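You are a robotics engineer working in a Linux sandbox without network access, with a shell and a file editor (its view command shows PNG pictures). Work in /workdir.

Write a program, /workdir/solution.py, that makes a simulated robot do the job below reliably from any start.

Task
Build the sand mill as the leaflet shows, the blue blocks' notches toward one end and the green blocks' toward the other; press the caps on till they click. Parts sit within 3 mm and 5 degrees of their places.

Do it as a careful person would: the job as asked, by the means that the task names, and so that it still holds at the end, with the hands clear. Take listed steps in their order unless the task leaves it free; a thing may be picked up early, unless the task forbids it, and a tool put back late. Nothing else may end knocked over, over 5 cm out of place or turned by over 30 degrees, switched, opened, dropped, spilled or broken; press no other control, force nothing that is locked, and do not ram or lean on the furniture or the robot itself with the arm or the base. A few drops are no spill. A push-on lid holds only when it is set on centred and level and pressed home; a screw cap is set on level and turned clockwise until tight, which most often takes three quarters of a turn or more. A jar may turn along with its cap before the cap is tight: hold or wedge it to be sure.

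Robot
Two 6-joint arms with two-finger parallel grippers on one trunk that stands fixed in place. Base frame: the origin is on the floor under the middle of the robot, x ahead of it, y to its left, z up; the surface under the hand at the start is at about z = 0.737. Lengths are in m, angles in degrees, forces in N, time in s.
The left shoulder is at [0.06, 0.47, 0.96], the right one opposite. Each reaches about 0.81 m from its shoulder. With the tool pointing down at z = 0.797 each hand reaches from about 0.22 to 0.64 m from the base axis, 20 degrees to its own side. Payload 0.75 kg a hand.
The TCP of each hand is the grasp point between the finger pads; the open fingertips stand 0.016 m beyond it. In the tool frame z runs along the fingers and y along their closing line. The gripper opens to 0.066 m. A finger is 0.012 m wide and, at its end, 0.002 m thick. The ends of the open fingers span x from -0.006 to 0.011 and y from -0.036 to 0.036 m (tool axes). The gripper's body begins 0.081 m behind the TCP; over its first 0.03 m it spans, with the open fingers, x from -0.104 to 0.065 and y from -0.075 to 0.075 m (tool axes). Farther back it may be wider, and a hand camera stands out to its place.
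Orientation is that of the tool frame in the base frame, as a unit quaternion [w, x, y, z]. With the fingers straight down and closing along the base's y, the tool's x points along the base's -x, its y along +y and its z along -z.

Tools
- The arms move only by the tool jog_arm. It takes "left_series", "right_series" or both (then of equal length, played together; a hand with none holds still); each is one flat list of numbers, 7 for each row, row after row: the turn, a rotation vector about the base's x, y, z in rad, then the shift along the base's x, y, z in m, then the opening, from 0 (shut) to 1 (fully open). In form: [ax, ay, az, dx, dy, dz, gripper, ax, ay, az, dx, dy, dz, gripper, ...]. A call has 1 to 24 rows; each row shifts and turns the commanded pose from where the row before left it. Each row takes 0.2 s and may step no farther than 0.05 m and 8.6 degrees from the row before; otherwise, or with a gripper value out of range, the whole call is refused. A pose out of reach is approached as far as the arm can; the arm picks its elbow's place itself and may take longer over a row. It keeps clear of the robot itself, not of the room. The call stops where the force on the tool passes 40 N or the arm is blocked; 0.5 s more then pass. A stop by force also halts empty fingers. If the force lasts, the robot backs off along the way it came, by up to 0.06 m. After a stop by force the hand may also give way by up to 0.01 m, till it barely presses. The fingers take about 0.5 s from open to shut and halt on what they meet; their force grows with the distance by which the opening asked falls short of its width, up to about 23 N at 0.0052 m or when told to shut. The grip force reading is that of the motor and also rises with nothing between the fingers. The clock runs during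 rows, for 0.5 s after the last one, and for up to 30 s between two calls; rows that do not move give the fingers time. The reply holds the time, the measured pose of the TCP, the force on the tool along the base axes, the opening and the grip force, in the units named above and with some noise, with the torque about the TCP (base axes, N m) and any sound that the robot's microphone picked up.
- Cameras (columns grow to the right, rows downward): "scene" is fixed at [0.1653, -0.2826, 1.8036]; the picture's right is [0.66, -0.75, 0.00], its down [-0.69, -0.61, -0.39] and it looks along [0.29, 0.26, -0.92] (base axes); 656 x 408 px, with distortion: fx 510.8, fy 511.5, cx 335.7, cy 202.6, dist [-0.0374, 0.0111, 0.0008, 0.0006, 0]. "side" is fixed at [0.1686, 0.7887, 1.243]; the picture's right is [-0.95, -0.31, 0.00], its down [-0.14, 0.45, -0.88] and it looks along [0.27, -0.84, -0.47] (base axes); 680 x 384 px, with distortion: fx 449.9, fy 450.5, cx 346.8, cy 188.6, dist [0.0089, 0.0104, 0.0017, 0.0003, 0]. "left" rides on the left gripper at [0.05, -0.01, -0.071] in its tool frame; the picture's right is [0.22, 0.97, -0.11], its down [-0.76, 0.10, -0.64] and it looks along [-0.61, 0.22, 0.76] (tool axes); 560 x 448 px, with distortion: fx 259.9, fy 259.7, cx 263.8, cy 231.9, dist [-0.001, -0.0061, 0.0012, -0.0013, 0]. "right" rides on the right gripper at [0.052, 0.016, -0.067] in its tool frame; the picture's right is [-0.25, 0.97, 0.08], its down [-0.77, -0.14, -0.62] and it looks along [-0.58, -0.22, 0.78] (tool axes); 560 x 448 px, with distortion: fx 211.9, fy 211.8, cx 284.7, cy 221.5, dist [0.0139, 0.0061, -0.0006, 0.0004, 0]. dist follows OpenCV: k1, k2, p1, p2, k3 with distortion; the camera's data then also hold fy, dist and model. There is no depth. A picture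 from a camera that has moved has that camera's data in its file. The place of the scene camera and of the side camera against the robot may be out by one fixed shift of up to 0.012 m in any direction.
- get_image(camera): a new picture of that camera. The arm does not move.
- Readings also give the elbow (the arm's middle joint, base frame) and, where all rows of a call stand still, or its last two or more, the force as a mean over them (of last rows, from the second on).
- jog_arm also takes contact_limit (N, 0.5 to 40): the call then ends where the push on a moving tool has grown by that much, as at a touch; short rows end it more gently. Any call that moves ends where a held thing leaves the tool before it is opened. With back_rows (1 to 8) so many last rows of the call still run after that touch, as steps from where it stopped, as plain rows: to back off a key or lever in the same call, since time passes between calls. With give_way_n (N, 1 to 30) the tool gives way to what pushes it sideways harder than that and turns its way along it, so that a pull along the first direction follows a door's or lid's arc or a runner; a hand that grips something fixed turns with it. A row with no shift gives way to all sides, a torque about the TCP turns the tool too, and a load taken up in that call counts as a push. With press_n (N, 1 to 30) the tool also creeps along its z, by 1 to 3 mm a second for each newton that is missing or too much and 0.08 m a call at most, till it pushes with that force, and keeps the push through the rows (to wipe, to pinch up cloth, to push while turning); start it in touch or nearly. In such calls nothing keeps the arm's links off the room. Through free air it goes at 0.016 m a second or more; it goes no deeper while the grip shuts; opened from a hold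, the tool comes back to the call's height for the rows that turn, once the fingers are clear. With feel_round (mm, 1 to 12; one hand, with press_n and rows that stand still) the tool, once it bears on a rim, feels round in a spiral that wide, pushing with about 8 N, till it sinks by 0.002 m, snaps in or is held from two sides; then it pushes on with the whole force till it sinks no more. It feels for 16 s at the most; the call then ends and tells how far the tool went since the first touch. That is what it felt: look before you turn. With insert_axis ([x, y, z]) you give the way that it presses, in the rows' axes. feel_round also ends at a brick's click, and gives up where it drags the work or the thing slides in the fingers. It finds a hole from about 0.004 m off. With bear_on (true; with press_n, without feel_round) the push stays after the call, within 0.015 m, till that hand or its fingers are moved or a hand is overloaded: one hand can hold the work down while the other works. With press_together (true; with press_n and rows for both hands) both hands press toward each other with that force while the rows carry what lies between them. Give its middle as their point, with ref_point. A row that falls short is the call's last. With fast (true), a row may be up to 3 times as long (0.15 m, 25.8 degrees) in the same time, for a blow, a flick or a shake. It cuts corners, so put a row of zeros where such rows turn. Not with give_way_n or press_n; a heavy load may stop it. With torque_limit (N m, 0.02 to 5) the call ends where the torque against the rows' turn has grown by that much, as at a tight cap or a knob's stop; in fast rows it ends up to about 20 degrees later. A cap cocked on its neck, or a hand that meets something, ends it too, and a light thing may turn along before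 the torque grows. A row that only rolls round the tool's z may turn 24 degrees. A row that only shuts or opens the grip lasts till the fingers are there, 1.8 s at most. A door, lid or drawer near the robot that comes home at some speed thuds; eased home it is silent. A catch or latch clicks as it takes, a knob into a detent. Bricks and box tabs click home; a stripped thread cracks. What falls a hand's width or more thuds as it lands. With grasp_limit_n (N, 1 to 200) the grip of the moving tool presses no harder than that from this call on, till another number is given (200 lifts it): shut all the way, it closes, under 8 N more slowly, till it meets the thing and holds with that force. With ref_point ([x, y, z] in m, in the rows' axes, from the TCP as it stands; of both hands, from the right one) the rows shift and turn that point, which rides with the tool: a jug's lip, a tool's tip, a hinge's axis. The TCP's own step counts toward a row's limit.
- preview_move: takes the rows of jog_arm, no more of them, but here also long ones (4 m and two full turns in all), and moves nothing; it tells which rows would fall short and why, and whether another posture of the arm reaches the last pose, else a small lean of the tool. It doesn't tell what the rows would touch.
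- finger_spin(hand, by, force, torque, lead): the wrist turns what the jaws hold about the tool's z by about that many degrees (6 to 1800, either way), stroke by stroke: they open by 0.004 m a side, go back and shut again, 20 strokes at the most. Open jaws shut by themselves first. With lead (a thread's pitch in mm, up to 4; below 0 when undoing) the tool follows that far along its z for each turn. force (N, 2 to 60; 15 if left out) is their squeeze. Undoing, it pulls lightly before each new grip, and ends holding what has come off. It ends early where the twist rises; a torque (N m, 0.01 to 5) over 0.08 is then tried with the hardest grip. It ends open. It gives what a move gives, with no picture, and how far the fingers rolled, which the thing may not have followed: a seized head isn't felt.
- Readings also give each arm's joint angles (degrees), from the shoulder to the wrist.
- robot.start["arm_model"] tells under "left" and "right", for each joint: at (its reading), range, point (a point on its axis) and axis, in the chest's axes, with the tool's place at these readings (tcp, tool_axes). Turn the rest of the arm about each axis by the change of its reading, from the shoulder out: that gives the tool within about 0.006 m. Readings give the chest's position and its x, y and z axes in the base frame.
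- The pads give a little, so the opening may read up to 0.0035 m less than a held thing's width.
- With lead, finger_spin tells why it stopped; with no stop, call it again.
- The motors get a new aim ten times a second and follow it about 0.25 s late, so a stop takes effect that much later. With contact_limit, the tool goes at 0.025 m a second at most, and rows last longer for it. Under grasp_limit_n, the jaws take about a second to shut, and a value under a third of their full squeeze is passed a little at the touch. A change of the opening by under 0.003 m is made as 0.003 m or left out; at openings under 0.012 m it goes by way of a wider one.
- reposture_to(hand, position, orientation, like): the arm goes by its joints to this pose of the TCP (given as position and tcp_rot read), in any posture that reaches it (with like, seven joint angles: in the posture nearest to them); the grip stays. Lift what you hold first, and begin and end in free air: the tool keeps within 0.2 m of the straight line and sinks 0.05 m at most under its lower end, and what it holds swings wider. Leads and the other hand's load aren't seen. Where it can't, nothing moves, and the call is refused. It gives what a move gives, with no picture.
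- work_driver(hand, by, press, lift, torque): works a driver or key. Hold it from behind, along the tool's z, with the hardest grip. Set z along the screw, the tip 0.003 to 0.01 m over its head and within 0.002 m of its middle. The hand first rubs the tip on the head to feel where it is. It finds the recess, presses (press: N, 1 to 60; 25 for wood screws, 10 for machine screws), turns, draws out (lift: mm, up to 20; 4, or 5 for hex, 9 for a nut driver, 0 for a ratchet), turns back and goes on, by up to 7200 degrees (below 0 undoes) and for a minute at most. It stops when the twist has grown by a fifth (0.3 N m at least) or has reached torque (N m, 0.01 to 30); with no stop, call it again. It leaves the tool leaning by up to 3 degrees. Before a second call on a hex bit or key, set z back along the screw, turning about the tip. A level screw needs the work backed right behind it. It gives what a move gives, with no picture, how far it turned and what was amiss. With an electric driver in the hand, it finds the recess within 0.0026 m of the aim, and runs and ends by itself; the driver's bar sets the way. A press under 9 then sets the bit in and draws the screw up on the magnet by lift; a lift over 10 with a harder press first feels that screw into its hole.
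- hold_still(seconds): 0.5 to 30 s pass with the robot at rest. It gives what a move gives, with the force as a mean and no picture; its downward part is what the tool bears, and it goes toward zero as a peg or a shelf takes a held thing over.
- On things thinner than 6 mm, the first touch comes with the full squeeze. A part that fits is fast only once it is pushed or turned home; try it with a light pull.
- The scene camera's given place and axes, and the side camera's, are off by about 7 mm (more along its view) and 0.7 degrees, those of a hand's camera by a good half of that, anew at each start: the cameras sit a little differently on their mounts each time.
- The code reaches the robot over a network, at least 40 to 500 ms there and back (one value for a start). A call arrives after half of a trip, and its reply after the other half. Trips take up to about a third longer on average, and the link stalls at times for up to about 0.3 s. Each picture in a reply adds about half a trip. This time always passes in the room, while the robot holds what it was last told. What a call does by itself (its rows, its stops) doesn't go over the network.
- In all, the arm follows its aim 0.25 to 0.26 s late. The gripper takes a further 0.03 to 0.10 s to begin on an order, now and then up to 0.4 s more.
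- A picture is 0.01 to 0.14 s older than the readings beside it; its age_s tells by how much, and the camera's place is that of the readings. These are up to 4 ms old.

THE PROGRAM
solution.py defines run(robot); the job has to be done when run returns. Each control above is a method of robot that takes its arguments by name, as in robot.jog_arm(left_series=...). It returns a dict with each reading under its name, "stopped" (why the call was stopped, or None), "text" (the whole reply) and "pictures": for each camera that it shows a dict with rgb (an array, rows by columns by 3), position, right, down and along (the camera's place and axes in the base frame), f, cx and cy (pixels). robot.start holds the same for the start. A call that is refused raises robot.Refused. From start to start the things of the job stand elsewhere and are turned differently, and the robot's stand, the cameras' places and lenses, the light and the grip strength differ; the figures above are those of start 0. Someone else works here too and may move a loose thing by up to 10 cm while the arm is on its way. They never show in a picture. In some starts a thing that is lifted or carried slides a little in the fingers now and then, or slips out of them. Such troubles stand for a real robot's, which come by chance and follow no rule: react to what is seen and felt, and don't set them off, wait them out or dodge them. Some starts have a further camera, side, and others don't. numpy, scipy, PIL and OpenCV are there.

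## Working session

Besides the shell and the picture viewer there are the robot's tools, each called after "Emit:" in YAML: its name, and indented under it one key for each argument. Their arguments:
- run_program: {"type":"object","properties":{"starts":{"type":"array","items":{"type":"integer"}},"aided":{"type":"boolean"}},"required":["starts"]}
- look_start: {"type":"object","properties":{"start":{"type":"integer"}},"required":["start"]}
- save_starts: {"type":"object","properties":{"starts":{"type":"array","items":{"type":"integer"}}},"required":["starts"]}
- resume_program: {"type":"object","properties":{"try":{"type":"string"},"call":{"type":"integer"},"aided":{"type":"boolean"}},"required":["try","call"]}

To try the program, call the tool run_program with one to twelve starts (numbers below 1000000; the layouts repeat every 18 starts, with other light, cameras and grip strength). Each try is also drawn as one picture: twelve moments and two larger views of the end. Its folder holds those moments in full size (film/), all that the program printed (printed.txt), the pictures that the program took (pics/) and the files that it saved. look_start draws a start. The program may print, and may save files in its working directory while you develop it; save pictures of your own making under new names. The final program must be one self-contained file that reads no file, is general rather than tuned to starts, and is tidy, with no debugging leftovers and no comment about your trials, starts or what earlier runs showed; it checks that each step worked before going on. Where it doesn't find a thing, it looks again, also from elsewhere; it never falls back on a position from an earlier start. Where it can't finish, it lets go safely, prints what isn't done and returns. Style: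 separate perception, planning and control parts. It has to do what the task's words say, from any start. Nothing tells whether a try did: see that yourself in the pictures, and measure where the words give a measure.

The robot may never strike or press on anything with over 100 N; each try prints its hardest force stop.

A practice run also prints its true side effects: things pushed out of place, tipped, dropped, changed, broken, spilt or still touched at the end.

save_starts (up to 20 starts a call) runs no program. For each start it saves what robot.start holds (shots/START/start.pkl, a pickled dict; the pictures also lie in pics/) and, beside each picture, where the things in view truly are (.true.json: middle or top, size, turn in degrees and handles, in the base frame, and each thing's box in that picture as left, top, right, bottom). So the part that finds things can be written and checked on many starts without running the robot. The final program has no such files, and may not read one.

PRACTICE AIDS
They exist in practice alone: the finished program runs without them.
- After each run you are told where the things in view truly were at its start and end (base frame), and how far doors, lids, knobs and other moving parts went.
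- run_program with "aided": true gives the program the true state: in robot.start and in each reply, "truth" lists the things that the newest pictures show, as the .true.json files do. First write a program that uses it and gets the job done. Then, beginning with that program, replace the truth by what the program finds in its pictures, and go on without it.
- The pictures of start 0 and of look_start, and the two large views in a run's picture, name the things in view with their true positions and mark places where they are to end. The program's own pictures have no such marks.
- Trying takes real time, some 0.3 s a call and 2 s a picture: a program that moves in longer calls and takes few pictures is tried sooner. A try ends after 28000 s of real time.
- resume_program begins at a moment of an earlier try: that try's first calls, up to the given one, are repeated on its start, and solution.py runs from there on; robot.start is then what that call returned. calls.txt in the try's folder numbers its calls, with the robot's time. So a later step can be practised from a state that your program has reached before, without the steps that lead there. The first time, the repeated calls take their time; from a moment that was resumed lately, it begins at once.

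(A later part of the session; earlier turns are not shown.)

```bash
cd /workdir && cat src/50_planning.py
```

```text
# =====================================================================================
# Planning: free paths
# =====================================================================================

TIGHT, ROOMY, FREE = 2.5 * MM, 16 * MM, 28 * MM


def clearances(bodies, obstacles):
    """For bodies with stacks of poses, the least gap at each pose. Fingertips may come closer than the rest."""
    least = np.full(len(bodies[0].frame), Shape.RANGE)
    for body in bodies:
        reach = norm(body.shape.high - body.shape.low) * body.scale / 2 + FREE
        middles, allowance = body.middle, 6 * MM * (body.shape in FINGERS) * (body.shape.skin[:, 2] > -15 * MM)
        skin = body.place(body.shape.skin)
        for obstacle in obstacles:
            near = obstacle.rough_distance(middles) < reach
            if near.any():
                least[near] = np.minimum(least[near], (obstacle.distance(skin[near]) + allowance).min(1))
    return least


def folds(arm, angles):
    """For each posture, whether the hand would come too near its own arm."""
    frames = arm.frames(angles)
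    corners = np.vstack([solid.corners for solid in PALM.solids[:-1]])
    return np.minimum(*(shape.distance(carry(inverse(frames[link]) @ frames[-1], corners)).min(-1)
                        for shape, link in ((UPPER_ARM, 1), (FOREARM, 2)))) < 12 * MM


def strain(angles):
    """How awkward postures are to work in; infinite where they leave no room to correct."""
    _, shoulder, elbow, roll, bend, spin = np.moveaxis(angles / DEG, -1, 0)
    excess = np.array([(55 - elbow) / 27, (40 - bend) / 26, (bend - 102) / 18, (abs(roll) - 85) / 80,
                       (abs(spin) - 143) / 22, (shoulder - 50) / 19.3]).clip(0)
    return np.where(np.all(excess < 1, 0), 5 * np.sum(excess ** 2, 0), np.inf)


def surroundings(world, *without):
    return [world.table] + [part for part in world.parts if part not in without]


def line(arm, tool, offset, spacing=15 * MM):
    """Joint angles along a straight shift of the tool."""
    return arm.solve(shifted(tool, np.linspace(0, offset, int(norm(offset) / spacing) + 2)))


def passable(arm, path):
    """A path as far as the arm can follow it."""
    return path[np.logical_and.accumulate(np.isfinite(path).all(1) & ~folds(arm, np.nan_to_num(path)))]


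def plan_path(world, arm, goal):
    """Waypoints that take an arm and its load to a posture, clear of everything; None if there are none."""
    obstacles = surroundings(world, arm.load) + world.other(arm).bodies()
    ends = np.array([arm.angles, goal])

    def gaps(angles):
        load = [arm.load.at(arm.tool(angles) @ arm.hold)] if arm.load else []
        return clearances(arm.bodies(angles) + load, obstacles)

    def spans(route):
        tools = arm.tool(np.array(route))
        return norm(np.diff(tools[:, :3, 3], axis=0)) + 0.08 * norm(np.diff(route, axis=0))

    def clear(route, wanted):
        marks = np.append(0, np.cumsum(spans(route)))
        for spacing in (80 * MM, 12 * MM):
            along = np.linspace(0, marks[-1], int(marks[-1] / spacing) + 3)
            angles = np.column_stack([np.interp(along, marks, joint) for joint in np.transpose(route)])
            near_ends = np.minimum(end_gaps[0] + 0.2 * along, end_gaps[1] + 0.2 * along[::-1]) - 4 * MM
            if np.any(gaps(angles) < np.minimum(wanted, near_ends)) or folds(arm, angles[1:]).any():
                return False
        return True

    end_gaps = gaps(ends)
    raised = [[[]] + [[angles] for height in (0.04, 0.1, 0.17, 0.25)
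                      for angles in (arm.solve(shifted(arm.tool(end), height * UP)), end - (0, 2 * height, 0, 0, 0, 0))
                      if np.isfinite(angles).all()] for end in ends]
    vias = [first + last for first in raised[0] for last in raised[1]]
    vias += [first + [arm.park] + last for first in raised[0][::2] for last in raised[1][::2]]
    scatter = np.random.default_rng(0).normal((0, -15, 0, 0, 0, 0), (20, 20, 20, 20, 20, 30), (60, 2, 6)) * DEG
    vias += [list((ends + each).clip(JOINT_LOW + 0.15, JOINT_HIGH - 0.15)) for each in scatter]
    routes = sorted(([ends[0], *via, goal] for via in vias), key=lambda route: spans(route).sum())
    return next((route[1:] for wanted in (FREE, ROOMY) for route in routes if clear(route, wanted)), None)


def way_out(arm, tool, opening, obstacles, least=TIGHT):
    """The straight way on which the open hand best leaves a place, and its smallest gaps summed up as a cost."""
    back = -tool[:3, 2]
    best, cheapest = None, np.inf
    for direction in (back, unit(back + UP), UP, unit(back * (1, 1, 0.3)))[:1 if back[2] > 0.98 else 4]:
        path = passable(arm, line(arm, tool, 180 * MM * direction))
        if len(path) < 4:
            continue
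        gaps = clearances(arm.bodies(path[:6], opening), obstacles)
        if gaps.min() >= least and gaps[3:].max() < FREE and len(path) > 6:
            gaps = np.append(gaps, clearances(arm.bodies(path[6:], opening), obstacles))
        end = 3 + np.minimum(gaps[3:], FREE).argmax()
        cost = 0.2 * crowding(gaps[1:end + 1].clip(TIGHT)).sum() + 3 * max(0.0, 1 - gaps[end] / FREE)
        if gaps[:end + 1].min() >= least and gaps[end] >= ROOMY and cost < cheapest - 0.1:
            best, cheapest = path[:end + 1], cost
        if cheapest < 0.6:
            break
    return best, cheapest


# =====================================================================================
# Planning: how to hold a part
# =====================================================================================

class Holds:
    """The ways to take a part from, or leave it at, any of some poses, by a straight rise or descent.

    Costs are indexed by pose, arm, grasp and symmetry; each is checked in full only when it matters.
    """

    def __init__(self, world, part, frames, rise, taking):
        self.world, self.part, self.frames, self.rise = world, part, np.array(frames), rise
        self.openings = np.array([grasp.opening(world.scale) for grasp in part.kind.grasps])
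        grips = np.array([grasp.tool(world.scale, taking) for grasp in part.kind.grasps])
        self.tools = self.frames[:, None, None] @ (part.kind.symmetries @ grips[:, None])
        self.reach = np.stack([reach_costs(arm, self.tools, rise, world.table) for arm in world.arms], 1)
        self.costs = self.reach + (1.0 if len(frames) > 1 else 0.3)
        for hand, arm in enumerate(world.arms * (len(frames) == 1)):
            grasp, symmetry = np.nonzero(np.isfinite(self.reach[0, hand]))
            gaps = clearances(arm.hand(self.tools[0, grasp, symmetry], self.openings[grasp]), surroundings(world, part))
            self.costs[0, hand, grasp, symmetry] += 1.3 * crowding(gaps)
        self.least = self.costs.min(-1)
        self.ways = {}

    def best(self, *index):
        return (*index, self.costs[index].argmin())

    def checked(self, *index):
        """Whether the best symmetry for a pose, arm and grasp has been checked; if not, it is now."""
        choice = self.best(*index)
        if choice in self.ways:
            return True
        self.ways[choice], cost = self._check(*choice)
        self.costs[choice] = self.reach[choice] + cost
        self.least[index] = self.costs[index].min()
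        return False

    def _check(self, place, hand, grasp, symmetry):
        arm, tool, opening = self.world.arms[hand], self.tools[place, grasp, symmetry], self.openings[grasp]
        others = surroundings(self.world, self.part)
        everything = others + [self.part.at(self.frames[place])]
        column = line(arm, tool, self.rise * UP, 20 * MM)
        if not np.isfinite(strain(column)).all() or folds(arm, column).any():
            return None, np.inf
        if clearances(arm.bodies(column[:1], opening), everything)[0] < TIGHT:
            return None, np.inf
        gap = clearances(arm.bodies(column, opening), others).min()
        way, cost = way_out(arm, tool, opening, everything) if gap >= TIGHT else (None, np.inf)
        return way, cost + crowding(gap)


def crowding(gap):
    return np.where(gap < TIGHT, np.inf, (12 * MM / np.maximum(gap, TIGHT)) ** 2)


def reach_costs(arm, tools, rise, table):
    """How awkward it is for an arm to take these tool poses over the table and to rise from them."""
    costs = np.full(tools.shape[:-2], np.inf)
    wrists = tools[..., :3, 3] - JOINT_LINKS[5, 2] * tools[..., :3, 2]
    likely = (tools[..., 2, 2] < -0.25) & (norm(wrists - arm.shoulder[:3, 3]) < 0.62)
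    costs[likely] = np.maximum(*(strain(arm.solve(shifted(tools[likely], height * UP))) for height in (0, rise)))
    low = np.isfinite(costs) & (tools[..., 2, 2] > -0.9)
    costs[low] += np.where(table.distance(carry(tools[low], PALM.corners)).min(1) > 8 * MM, 0.0, np.inf)
    return costs


class Transfer:
    """An arm takes a part with a grasp and sets it down at a goal, which may be a seat."""

    def __init__(self, start, end, place, hand, grasp, cost):
        self.part, self.arm, self.grasp = start.part, start.world.arms[hand], start.part.kind.grasps[grasp]
        taking, leaving = start.best(0, hand, grasp), end.best(place, hand, grasp)
        self.symmetry = self.part.kind.symmetries[taking[-1]]
        self.way_in, self.lift = start.ways[taking][::-1], start.rise
        self.goal, self.rise = end.frames[place] @ self.part.kind.symmetries[leaving[-1]], end.rise
        self.cost, self.seat = cost, None


def cheapest_chain(legs, grasp_costs=0.0, place_costs=0.0, patience=600):
    """The first transfer of the cheapest way along legs, each a pair of Holds; many poses may be offered for one stop."""
    def at(holds, place):
        return place if len(holds.frames) > 1 else 0

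    def options(place):
        return [sum(holds.least[at(holds, place)] for holds in leg) + grasp_costs for leg in legs]

    grasp_costs = grasp_costs + np.array([grasp.cost for grasp in legs[0][0].part.kind.grasps])
    totals = np.array([sum(costs.min() for costs in options(place)) for place in range(len(legs[0][1].frames))])
    for _ in range(patience):
        place = np.argmin(totals + place_costs)
        if not np.isfinite(totals[place]):
            break
        picks = [np.unravel_index(costs.argmin(), costs.shape) for costs in options(place)]
        links = sorted(((holds, pick) for leg, pick in zip(legs, picks) for holds in leg), key=lambda link: len(link[0].frames))
        if all(holds.checked(at(holds, place), *pick) for holds, pick in links):
            return Transfer(*legs[0], place, *picks[0], (totals + place_costs)[place])
        totals[place] = sum(costs.min() for costs in options(place))
    return None


def where_it_lies(world, part):
    return Holds(world, part, [part.frame], (65 if part.kind in WHEELS else 35) * MM, taking=True)


def clearings(world, part, keep_clear):
    """Poses on the table in which a part would have room, and what speaks against each."""
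    spots = np.mgrid[0.25:0.62:0.04, -0.50:0.51:0.04].reshape(2, -1).T
    stance = int(part.kind in WHEELS)
    frames = np.concatenate([world.standing(part.kind, stance, yaw, spots) for yaw in part.kind.yaws(stance, 20)])
    frames = frames[world.table.from_edge(part.at(frames).place(part.shape.outline)).min(1) > 30 * MM]
    gaps = clearances([part.at(frames)], surroundings(world, part)[1:] + keep_clear)
    frames = frames[gaps > FREE]
    return frames, 4 * norm(frames[:, :3, 3] - part.frame[:3, 3]) + 40 * (Shape.RANGE - gaps[gaps > FREE])


def plan_fitting(world, seat, regrasp_cost=5.0):
    """The next transfer toward filling a seat: straight there, or first to where the part can be taken better."""
    ends = [(where_it_lies(world, part), Holds(world, part, [world.seat_frame(seat)], seat.rise * world.scale, taking=False))
            for part in world.of_kind(seat.kind) if part.seat is None]
    found = [transfer for leg in ends if (transfer := cheapest_chain([leg]))]
    for transfer in found:
        transfer.seat = seat
    if not any(transfer.cost < regrasp_cost + 5 or seat.kind not in BLOCKS for transfer in found):
        for start, end in ends:
            frames, costs = clearings(world, start.part, [world.work_space()])
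            leave, take = (Holds(world, start.part, frames, 35 * MM, taking) for taking in (False, True))
            found.append(cheapest_chain([(start, leave), (take, end)], place_costs=costs + regrasp_cost) if len(frames) else None)
    return min(filter(None, found), key=lambda transfer: transfer.cost, default=None)


def plan_clearing(world, part, keep_clear):
    """A transfer that takes a part out of the way."""
    frames, costs = clearings(world, part, keep_clear)
    costs += 20 * abs(norm(frames[:, :2, 3] - world.nearer_arm(part).shoulder[:2, 3]) - 0.33)
    leg = where_it_lies(world, part), Holds(world, part, frames, 35 * MM, taking=False)
    return cheapest_chain([leg], place_costs=costs) if len(frames) else None


# =====================================================================================
# Planning: where to build
# =====================================================================================

def building_costs(world, sites):
    """How awkward the whole build would be with the base at each of these poses."""
    costs = np.zeros(len(sites))
    for index, seat in enumerate(LEAFLET):
        kind, arm = seat.kind, world.nearer_arm(*world.of_kind(seat.kind))
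        mill = [world.base.at(pose())] + [Body(each.kind.shape, each.pose(world.scale), world.size) for each in LEAFLET[:index]]
        grips, openings, prices = map(np.array, zip(*((grasp.tool(world.scale), grasp.opening(world.scale), grasp.cost)
                                                      for grasp in kind.grasps)))
        tools = seat.pose(world.scale) @ kind.symmetries[::3 if kind is CAP else 1] @ grips[:, None]
        grasp, symmetry = np.nonzero(tools[..., 2, 2] < -0.25)
        tools = tools[grasp, symmetry]
        prices = prices[grasp] + crowding(clearances(arm.hand(tools, openings[grasp]), mill))
        least = np.full(len(sites), prices.min() + 10).clip(0, 40)
        for choice in np.argsort(prices)[:60]:
            hopeful = (least > prices[choice]) & (costs < costs.min() + 20)
            reach = reach_costs(arm, sites[hopeful] @ tools[choice], seat.rise * world.scale, world.table)
            least[hopeful] = np.minimum(least[hopeful], prices[choice] + reach)
        costs += least
    return costs


def slide(start, end, count=12):
    return twisted(start, np.linspace(0, twist_between(start, end), count))


def plan_site(world):
    """Where the base had best stand, and the loose parts that are in its way there."""
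    base = world.base
    spots = np.mgrid[0.27:0.53:0.025, -0.25:0.08:0.025].reshape(2, -1).T
    sites = np.concatenate([world.standing(BASE, 0, heading(base.frame) + yaw * DEG, spots) for yaw in range(-90, 90, 15)])
    fixed = [part for part in world.parts if part.kind in WHEELS + (WHEEL_REST,)]
    loose = [part for part in world.parts if part is not base and part not in fixed]
    sites = sites[world.table.from_edge(base.at(sites).place(base.shape.outline)).min(1) > 25 * MM]
    sites = np.concatenate([[base.frame], sites[clearances([base.at(sites)], fixed) > FREE]])
    moves = twist_between(base.frame, sites)
    costs = building_costs(world, sites) + 6 * norm(moves[:, 3:]) + 0.5 * norm(moves[:, :3])
    best, least = (base.frame, []), costs[0] - 3
    for index in np.argsort(costs):
        if costs[index] >= least:
            break
        swept = [base.at(slide(base.frame, sites[index]))]
        gaps = {part: clearances(swept, [part]) for part in fixed + loose}
        in_way = [part for part, gap in gaps.items() if gap.min() < min(14 * MM, gap[0] - 2 * MM) or gap[-1] < 20 * MM]
        if costs[index] + 2 * len(in_way) < least and not set(in_way) & set(fixed):
            best, least = (sites[index], in_way), costs[index] + 2 * len(in_way)
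    return best


def plan_drag(world, site):
    """A transfer that slides the base by one of its posts to a site, or as far toward it as one grip can."""
    base = world.base
    for share in (1.0, 0.6, 0.3):
        goal = twisted(base.frame, share * twist_between(base.frame, site))
        leg = [Holds(world, base, [frame], 0.0, taking=False) for frame in (base.frame, goal)]
        for holds in leg:
            holds.costs[..., 1:] = np.inf
            holds.least = holds.costs.min(-1)
        tools = slide(base.frame, goal)[:, None] @ np.array([grasp.tool(world.scale) for grasp in BASE.grasps])
        paths = np.array([arm.solve(tools) for arm in world.arms])
        smooth = abs(np.diff(paths, axis=1)).max((1, 3)) < 25 * DEG
        transfer = cheapest_chain([leg], np.where(smooth, strain(paths).max(1), np.inf))
        if transfer:
            return transfer
    return None


# =====================================================================================
# Planning: where to look from
# =====================================================================================

def plan_viewpoint(world, arm, focus, points, screens, elevation, distance=0.19, other_eyes=(), keep_clear=()):
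    """A posture from which a hand's camera sees points around a focus, past some screens and unlike other eyes."""
    grid = np.meshgrid(distance + np.array([-0.02, 0.03, 0.09, 0.17]), np.arange(10, 80, 15) * DEG,
                       np.arange(0, 360, 15) * DEG, np.arange(0, 360, 30) * DEG)
    far, high, around, roll = (values.ravel() for values in grid)
    sights = np.column_stack([np.cos(high) * np.cos(around), np.cos(high) * np.sin(around), np.sin(high)])
    postures = arm.solve(arm.aim_camera(focus + far[:, None] * sights, focus, roll))
    costs = (strain(postures) + ((far - distance) / 0.09) ** 2 + ((high / DEG - elevation) / 25) ** 2
             + 0.3 * np.nan_to_num(norm(postures - arm.angles)) + sum(3 * (sights @ unit(eye - focus)) ** 4 for eye in other_eyes))
    lens, best, least = copy.copy(arm.lens), None, np.inf
    for index in np.argsort(costs)[:600]:
        if costs[index] >= least - 0.5:
            break
        angles = postures[index][None]
        lens.frame = arm.tool(angles[0]) @ arm.mount
        rays = points - lens.frame[:3, 3]
        seen = lens.shows(lens.project(points)) & (trace(screens, lens.frame[:3, 3], unit(rays))[0] > norm(rays))
        cost = costs[index] + 6 * (1 - seen.mean())
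        if cost < least and not folds(arm, angles[0]):
            if clearances(arm.bodies(angles, FULL_OPENING), [*surroundings(world), *screens, *keep_clear])[0] > FREE + 8 * MM:
                best, least = angles[0], cost
    return best
```

```bash
cd /workdir && cat src/60_control.py src/70_crew.py src/75_handling.py src/80_job.py
```

```text
# =====================================================================================
# Control: driving soft joints that sag and stick
# =====================================================================================

class Setback(Exception):
    """A step didn't work out; the scene has to be looked at again."""


class Drive:
    """Moves one arm so that its readings follow given joint angles."""

    SAG = np.array([0.0, 0.17, 0.11, 0.6, 0.35, 0.0]) * DEG            # per N m
    PLAY = np.array([0.2, 0.27, 0.38, 0.12, 0.08, 0.2]) * DEG          # by which a joint trails its aim
    PLAY_UNDER_LOAD = np.array([0.0, 0.05, 0.0, 0.0, 0.0, 0.0]) * DEG  # per N m

    def __init__(self, robot, arm):
        self.robot, self.arm = robot, arm
        self.command = None
        self.opening = FULL_OPENING
        self.trims = np.zeros((2, 6))    # learnt additions to the aim, going back and going forth
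        self.heard = ""

    def _aims(self, path, leans):
        """The poses to command, with each joint leaning from -1 to 1 against its friction."""
        torques = weight_torques(link_frames(self.arm.shoulder, path))
        play = self.PLAY + self.PLAY_UNDER_LOAD * abs(torques)
        trims = self.trims.mean(0) + leans * np.diff(self.trims, axis=0) / 2
        return link_frames(self.arm.shoulder, path - self.SAG * torques + leans * play + trims)[-1]

    def _take_command(self):
        """Rows are relative, so the commanded pose has to be set outright once."""
        self.command = self._aims(self.arm.angles[None], 0)[0]
        self.arm.read(self.robot.reposture_to(
            hand=self.arm.name, position=self.command[:3, 3].tolist(),
            orientation=np.roll(Rotation.from_matrix(self.command[:3, :3]).as_quat(), 1).tolist()))

    def _send(self, aims, **options):
        for first in range(0, len(aims), 24):
            poses = np.concatenate([[self.command], aims[first:first + 24]])
            rows = np.column_stack([twist_between(poses[:-1], poses[1:]).round(7),
                                    np.full(len(poses) - 1, self.opening / FULL_OPENING)])
            reply = self.robot.jog_arm(**{self.arm.name + "_series": rows.ravel().tolist()}, **options)
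            read = self.arm.read(reply)
            self.command = poses[-1]
            self.heard += reply["text"]
            if reply["stopped"] or "out of reach" in reply["text"]:
                self.command = read
                raise Setback(f"the {self.arm.name} arm stopped short: {reply['stopped'] or 'out of reach'}")

    def follow(self, waypoints, step=40 * MM, learn=0.0):
        """Go through joint angles, the tool by at most a step in each row."""
        if self.command is None:
            self._take_command()
        path = [self.arm.angles]
        for waypoint in waypoints:
            tools = self.arm.tool(np.linspace(path[-1], waypoint, 9))
            twists = 8 * twist_between(tools[:-1], tools[1:])
            rows = max(norm(twists[:, 3:]).max() / step, norm(twists[:, :3]).max() / min(5.5 * DEG, 8 * step),
                       abs(waypoint - path[-1]).max() / (8 * DEG))
            path.extend(np.linspace(path[-1], waypoint, int(rows) + 2)[1:])
        leans = [np.zeros(6)]
        for change in np.diff(path, axis=0):
            leans.append((leans[-1] + change / (0.05 * DEG)).clip(-1, 1))
        leans[0] = leans[1]
        aims = self._aims(np.array(path), np.array(leans))
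        self._send(np.concatenate([aims, aims[-1:]]) if step > 10 * MM else aims)
        shares = np.array([1 - leans[-1], 1 + leans[-1]]) / 2
        self.trims += learn * (0.25 + 0.75 * shares) * (path[-1] - self.arm.angles).clip(-0.5 * DEG, 0.5 * DEG)

    def settle(self, target, point, tolerances, tries=10):
        """Nudge the tool till its turn, and its shift at a point, are within tolerances of a pose."""
        for _ in range(tries):
            miss = miss_at(self.arm.tool(), target, point) / tolerances
            if norm(miss) < 1:
                return True
            effects = jacobian(self.arm.frames(self.arm.angles), point) / tolerances[:, None]
            self.follow([self.arm.angles + fewest_joints(effects, miss)], 5 * MM, learn=0.35)
        return False

    def grip(self, opening):
        self.opening = min(opening, FULL_OPENING)
        self._send(np.array([self.command] * 3))


def miss_at(frame, target, point):
    """The twist that takes a frame to its target, with the shift as it is at a point near the target."""
    twist = twist_between(frame, target)
    twist[3:] += np.cross(twist[:3], point - target[:3, 3])
    return twist


def fewest_joints(effects, miss):
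    """Joint steps that undo a miss. No heavy joint moves without need, since each move scatters."""
    best, least = None, np.inf
    for heavy in itertools.product((0, 1), repeat=3):
        moved = effects * (heavy + (1, 1, 1))
        step = np.linalg.solve(moved.T @ moved + np.eye(6) / (3 * DEG) ** 2, moved.T @ miss)
        left = np.sum((miss - moved @ step) ** 2) + np.sum((moved * 0.1 * DEG) ** 2)
        if left < least:
            best, least = step, left
    return best


# =====================================================================================
# Control: getting about and looking around
# =====================================================================================

LOOKOUTS = np.array([
    # a hand camera's x and y, those of what it looks at, its roll; y counts toward the arm's own side
    (0.27, 0.20, 0.50, 0.02, -35), (0.36, 0.22, 0.42, 0.00, 0), (0.45, 0.26, 0.36, 0.04, 35),
    (0.38, 0.41, 0.34, -0.02, -120), (0.33, 0.44, 0.38, 0.22, 0), (0.25, 0.53, 0.38, 0.57, 80),
    (0.23, 0.53, 0.58, 0.42, 90)])


class Crew:
    """Both arms and all cameras."""

    def __init__(self, robot):
        self.robot, self.world = robot, World(robot.start)
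        self.drives = {arm: Drive(robot, arm) for arm in self.world.arms}

    def look(self, *cameras):
        self.world.carry_loads()
        return [self.world.view(name, self.robot.get_image(camera=name)["pictures"][name]) for name in cameras]

    def go(self, arm, posture):
        arm.slack = np.zeros(6)
        self.world.carry_loads()
        path = plan_path(self.world, arm, posture)
        if path is None:
            raise Setback(f"no free path for the {arm.name} arm")
        self.drives[arm].follow(path, (28 if arm.load else 40) * MM, learn=0.2)

    def park(self, *arms):
        for arm in arms:
            if abs(arm.angles - arm.park).max() > 3 * DEG:
                self.go(arm, arm.park)

    def glide(self, arm, tool, step=15 * MM):
        """Take the tool straight to a pose."""
        twist = twist_between(arm.tool(), tool)
        path = arm.solve(slide(arm.tool(), tool, int(1.05 * norm(twist[3:]) / step) + 2)[1:])
        if not np.isfinite(path).all():
            raise Setback(f"the {arm.name} arm can't go straight there")
        self.drives[arm].follow(path, step, learn=0.2)

    def tour(self, arm, height=1.1):
        """Go from lookout to lookout, high over the table, halting at each."""
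        for x, y, ahead, aside, roll in LOOKOUTS * (1, arm.side, 1, arm.side, arm.side):
            posture = arm.solve(arm.aim_camera(np.array([x, y, height]), np.array([ahead, aside, 0.76]), roll * DEG))
            if np.isfinite(posture).all():
                self.drives[arm].follow([posture], learn=0.2)
                yield self.look(arm.name)[0]

    def check_mount(self, arm):
        shots = []
        for share in (1 / 3, 2 / 3, 1):
            self.drives[arm].grip(share * FULL_OPENING)
            shots.append((self.robot.get_image(camera=arm.name)["pictures"][arm.name], arm.opening))
        return calibrate_mount(arm, shots)

    def survey(self):
        """Calibrate the arms and the cameras, and find the parts."""
        world = self.world
        for arm, drive in self.drives.items():
            drive.follow([arm.angles - (0, 8 * DEG, 0, 0, 0, 0), arm.park])
        views = self.look(*world.fixed_cameras)
        for height in (1.1, 1.07, 1.14):
            for arm, drive in self.drives.items():
                tour, mounted = [], False
                for view in self.tour(arm, height):
                    tour.append(view)
                    mounted = mounted or (len(tour) > 4 and self.check_mount(arm))
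                drive.follow([arm.park])
                for view in tour:
                    view.frame, view.clear = arm.tool(view.angles) @ arm.mount, arm.lens.clear
                views += tour
            if world.register(views):
                world.calibrate(views)
                for kind in KINDS:
                    world.discover(kind, views)
                world.calibrate(views)
                world.fixed_cameras = {name: view.frame for name, view in zip(world.fixed_cameras, views)}
                world.table = TableMap(world.level.values[0], views, world.parts)
                return
        raise Setback("the mill's base wasn't found")

    def observe(self, cameras, parts, reaches=(8, 4, 2)):
        """Bring the poses of some parts up to date; all of them have to be in sight."""
        views = self.look(*cameras)
        matches = self.world.track(views, parts, reaches)
        for part, match in matches.items():
            if match < 0.4:
                raise Setback(f"the {part.kind.name} isn't where it was")
        return views


# =====================================================================================
# Control: handling one part
# =====================================================================================

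class Handling:
    """Carries out a transfer."""

    def __init__(self, crew, transfer):
        self.crew, self.world, self.transfer = crew, crew.world, transfer
        self.arm, self.part, self.grasp = transfer.arm, transfer.part, transfer.grasp
        self.drive = crew.drives[self.arm]
        self.cameras = [self.arm.name]
        self.in_mill = inverse(self.world.base.frame) @ transfer.goal

    def observe(self, *parts, **options):
        return self.crew.observe(self.cameras, [self.part, *parts], **options)

    def seize(self):
        """Go to the part, watching it, and shut the fingers on it."""
        crew, arm, part, scale = self.crew, self.arm, self.part, self.world.scale
        grip = self.transfer.symmetry @ self.grasp.tool(scale, coming=True)
        planned = part.frame @ grip
        crew.park(self.world.other(arm))
        self.drive.opening = self.grasp.opening(scale)
        crew.go(arm, self.transfer.way_in[0])
        back = arm.tool(self.transfer.way_in[0])[:3, 3] - planned[:3, 3]
        for offset in [40 * MM * unit(back)] * int(norm(back) > 70 * MM) + [0 * back]:
            self.observe(reaches=(12, 6, 3, 2))
            if norm(twist_between(planned, part.frame @ grip) / spreads(8, 10)) > 1:
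                raise Setback(f"the {part.kind.name} has moved")
            crew.glide(arm, shifted(part.frame @ grip, offset))
        self.observe()
        target = part.frame @ grip
        self.drive.settle(target, target[:3, 3], spreads(2.5, 2), tries=4)
        self.drive.grip(0.0)
        if not -5 * MM < arm.opening - self.grasp.width * scale < 3 * MM:
            raise Setback(f"the fingers didn't shut on the {part.kind.name}")
        nominal = inverse(self.grasp.tool(scale))
        part.frame = part.frame @ self.transfer.symmetry
        return twisted(pose(), twist_between(pose(), inverse(arm.tool()) @ target) * (0, 1, 0, 1, 0, 1)) @ nominal

    def take(self):
        self.arm.hold = self.seize()
        self.arm.load = self.part
        self.crew.glide(self.arm, shifted(self.arm.tool(), self.transfer.lift * UP), 12 * MM)
        self.observe(reaches=(20, 10, 5, 3, 2))

    def release(self):
        """Open the fingers and draw the hand clear."""
        arm = self.arm
        self.world.carry_loads()
        arm.load = None
        self.drive.grip(self.grasp.opening(self.world.scale))
        obstacles = surroundings(self.world) + self.world.other(arm).bodies()
        gap = clearances(arm.bodies(arm.angles[None]), obstacles)[0]
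        way, _ = way_out(arm, arm.tool(), arm.opening, obstacles, min(gap, TIGHT) - 2 * MM)
        self.drive.follow(way[1:], 16 * MM)

    def drag(self):
        hold = self.seize()
        path = self.arm.solve(slide(self.part.frame, self.transfer.goal) @ inverse(hold))
        self.drive.follow(passable(self.arm, path), 8 * MM)
        reached = self.arm.tool() @ hold
        self.part.frame = self.world.standing(BASE, 0, heading(reached), reached[:3, 3])
        self.world.track(self.crew.look(self.arm.name, *self.world.fixed_cameras), [self.part], (25, 15, 8, 4, 2), (15, 15))
        self.release()
        self.observe()

    def tool_at(self, height):
        """The tool's pose that holds the part so far above its goal."""
        return self.goal_at(height) @ inverse(self.arm.hold)

    def goal_at(self, height):
        return shifted(self.world.base.frame @ self.in_mill if self.transfer.seat else self.transfer.goal, height * UP)

    def carry(self):
        posture = self.arm.solve(self.tool_at(self.transfer.rise))
        if not np.isfinite(posture).all():
            raise Setback(f"the {self.part.kind.name} sits badly in the fingers")
        self.crew.go(self.arm, posture)

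    def put_down(self):
        self.carry()
        self.observe(reaches=(20, 10, 5, 3, 2))
        self.crew.glide(self.arm, self.tool_at(8 * MM), 12 * MM)
        self.crew.glide(self.arm, self.tool_at(-2 * MM), 5 * MM)
        self.part.stance = 0
        self.release()
        self.observe()

    def post_observer(self):
        """Bring the other hand's camera to where it sees the part meet the mill."""
        world, arm, seat = self.world, self.arm, self.transfer.seat
        entry = self.goal_at(seat.travel * world.scale)
        hover = arm.solve(self.tool_at(seat.travel * world.scale + 5 * MM))
        column = line(arm, self.tool_at(0.0), self.transfer.rise * UP, 50 * MM)
        retreat = line(arm, self.tool_at(0.0), -0.1 * self.tool_at(0.0)[:3, 2], 50 * MM)
        swept = [body for angles in np.vstack([column, retreat]) if np.isfinite(angles).all() for body in arm.bodies(angles)]
        points = self.part.at(entry).place(self.part.kind.coat[:40])
        observer = world.other(arm)
        posture = plan_viewpoint(world, observer, entry[:3, 3], points, arm.bodies(hover), 20,
                                 other_eyes=[(arm.tool(hover) @ arm.mount)[:3, 3]], keep_clear=swept)
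        if posture is None:
            self.cameras += list(world.fixed_cameras)
        else:
            self.crew.drives[observer].opening = FULL_OPENING
            self.crew.go(observer, posture)
            self.cameras.append(observer.name)

    def align(self, height):
        """Hold the part square over its seat."""
        tolerances = spreads(1.0, np.array([1.0, 1.0, 3.0]))
        for _ in range(4):
            point = self.goal_at(height)[:3, 3]
            self.drive.settle(self.tool_at(height), point, tolerances, tries=6)
            self.observe(self.world.base)
            if norm(miss_at(self.part.frame, self.goal_at(height), point) / tolerances) < 1.3:
                return

    def height(self):
        self.world.carry_loads()
        return self.part.frame[2, 3] - self.goal_at(0.0)[2, 3]

    def insert(self):
        crew, arm, seat = self.crew, self.arm, self.transfer.seat
        entry = seat.travel * self.world.scale
        self.carry()
        self.post_observer()
        self.observe(self.world.base, reaches=(20, 10, 5, 3, 2))
        for _ in range(5):
            crew.glide(arm, self.tool_at(entry + 4 * MM), 10 * MM)
            self.align(entry + 4 * MM)
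            crew.glide(arm, self.tool_at(entry - 7 * MM), 4 * MM)
            self.observe(self.world.base)
            if self.height() < entry - 4 * MM:
                break
        else:
            raise Setback(f"the {self.part.kind.name} doesn't go on")
        while self.height() > 3 * MM:
            aim = max(self.height() - 25 * MM, 0.0)
            crew.glide(arm, self.tool_at(aim), 9 * MM)
            if self.height() > aim + 2.5 * MM + 5 * MM * (aim > 0):
                break
        self.observe(self.world.base)
        self.part.seat = seat
        self.release()
        self.part.frame = self.world.seat_frame(seat)
        self.observe(self.world.base)


# =====================================================================================
# The job
# =====================================================================================

def prepare_site(crew):
    """Slide the base to where both arms can work on it, taking loose parts out of its way first."""
    world = crew.world
    for _ in range(8):
        site, in_way = plan_site(world)
        if site is world.base.frame:
            return
        if in_way:
            handling = Handling(crew, plan_clearing(world, in_way[0], [world.work_space(frame) for frame in slide(world.base.frame, site, 4)]))
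            handling.take()
            handling.put_down()
        else:
            Handling(crew, plan_drag(world, site)).drag()


def run(robot):
    crew = Crew(robot)
    crew.survey()
    prepare_site(crew)
    for seat in LEAFLET[:8]:
        while not any(part.seat is seat for part in crew.world.parts):
            for arm in crew.world.arms:
                arm.slack = np.zeros(6)
            handling = Handling(crew, plan_fitting(crew.world, seat))
            handling.take()
            if handling.transfer.seat:
                handling.insert()
            else:
                handling.put_down()
```

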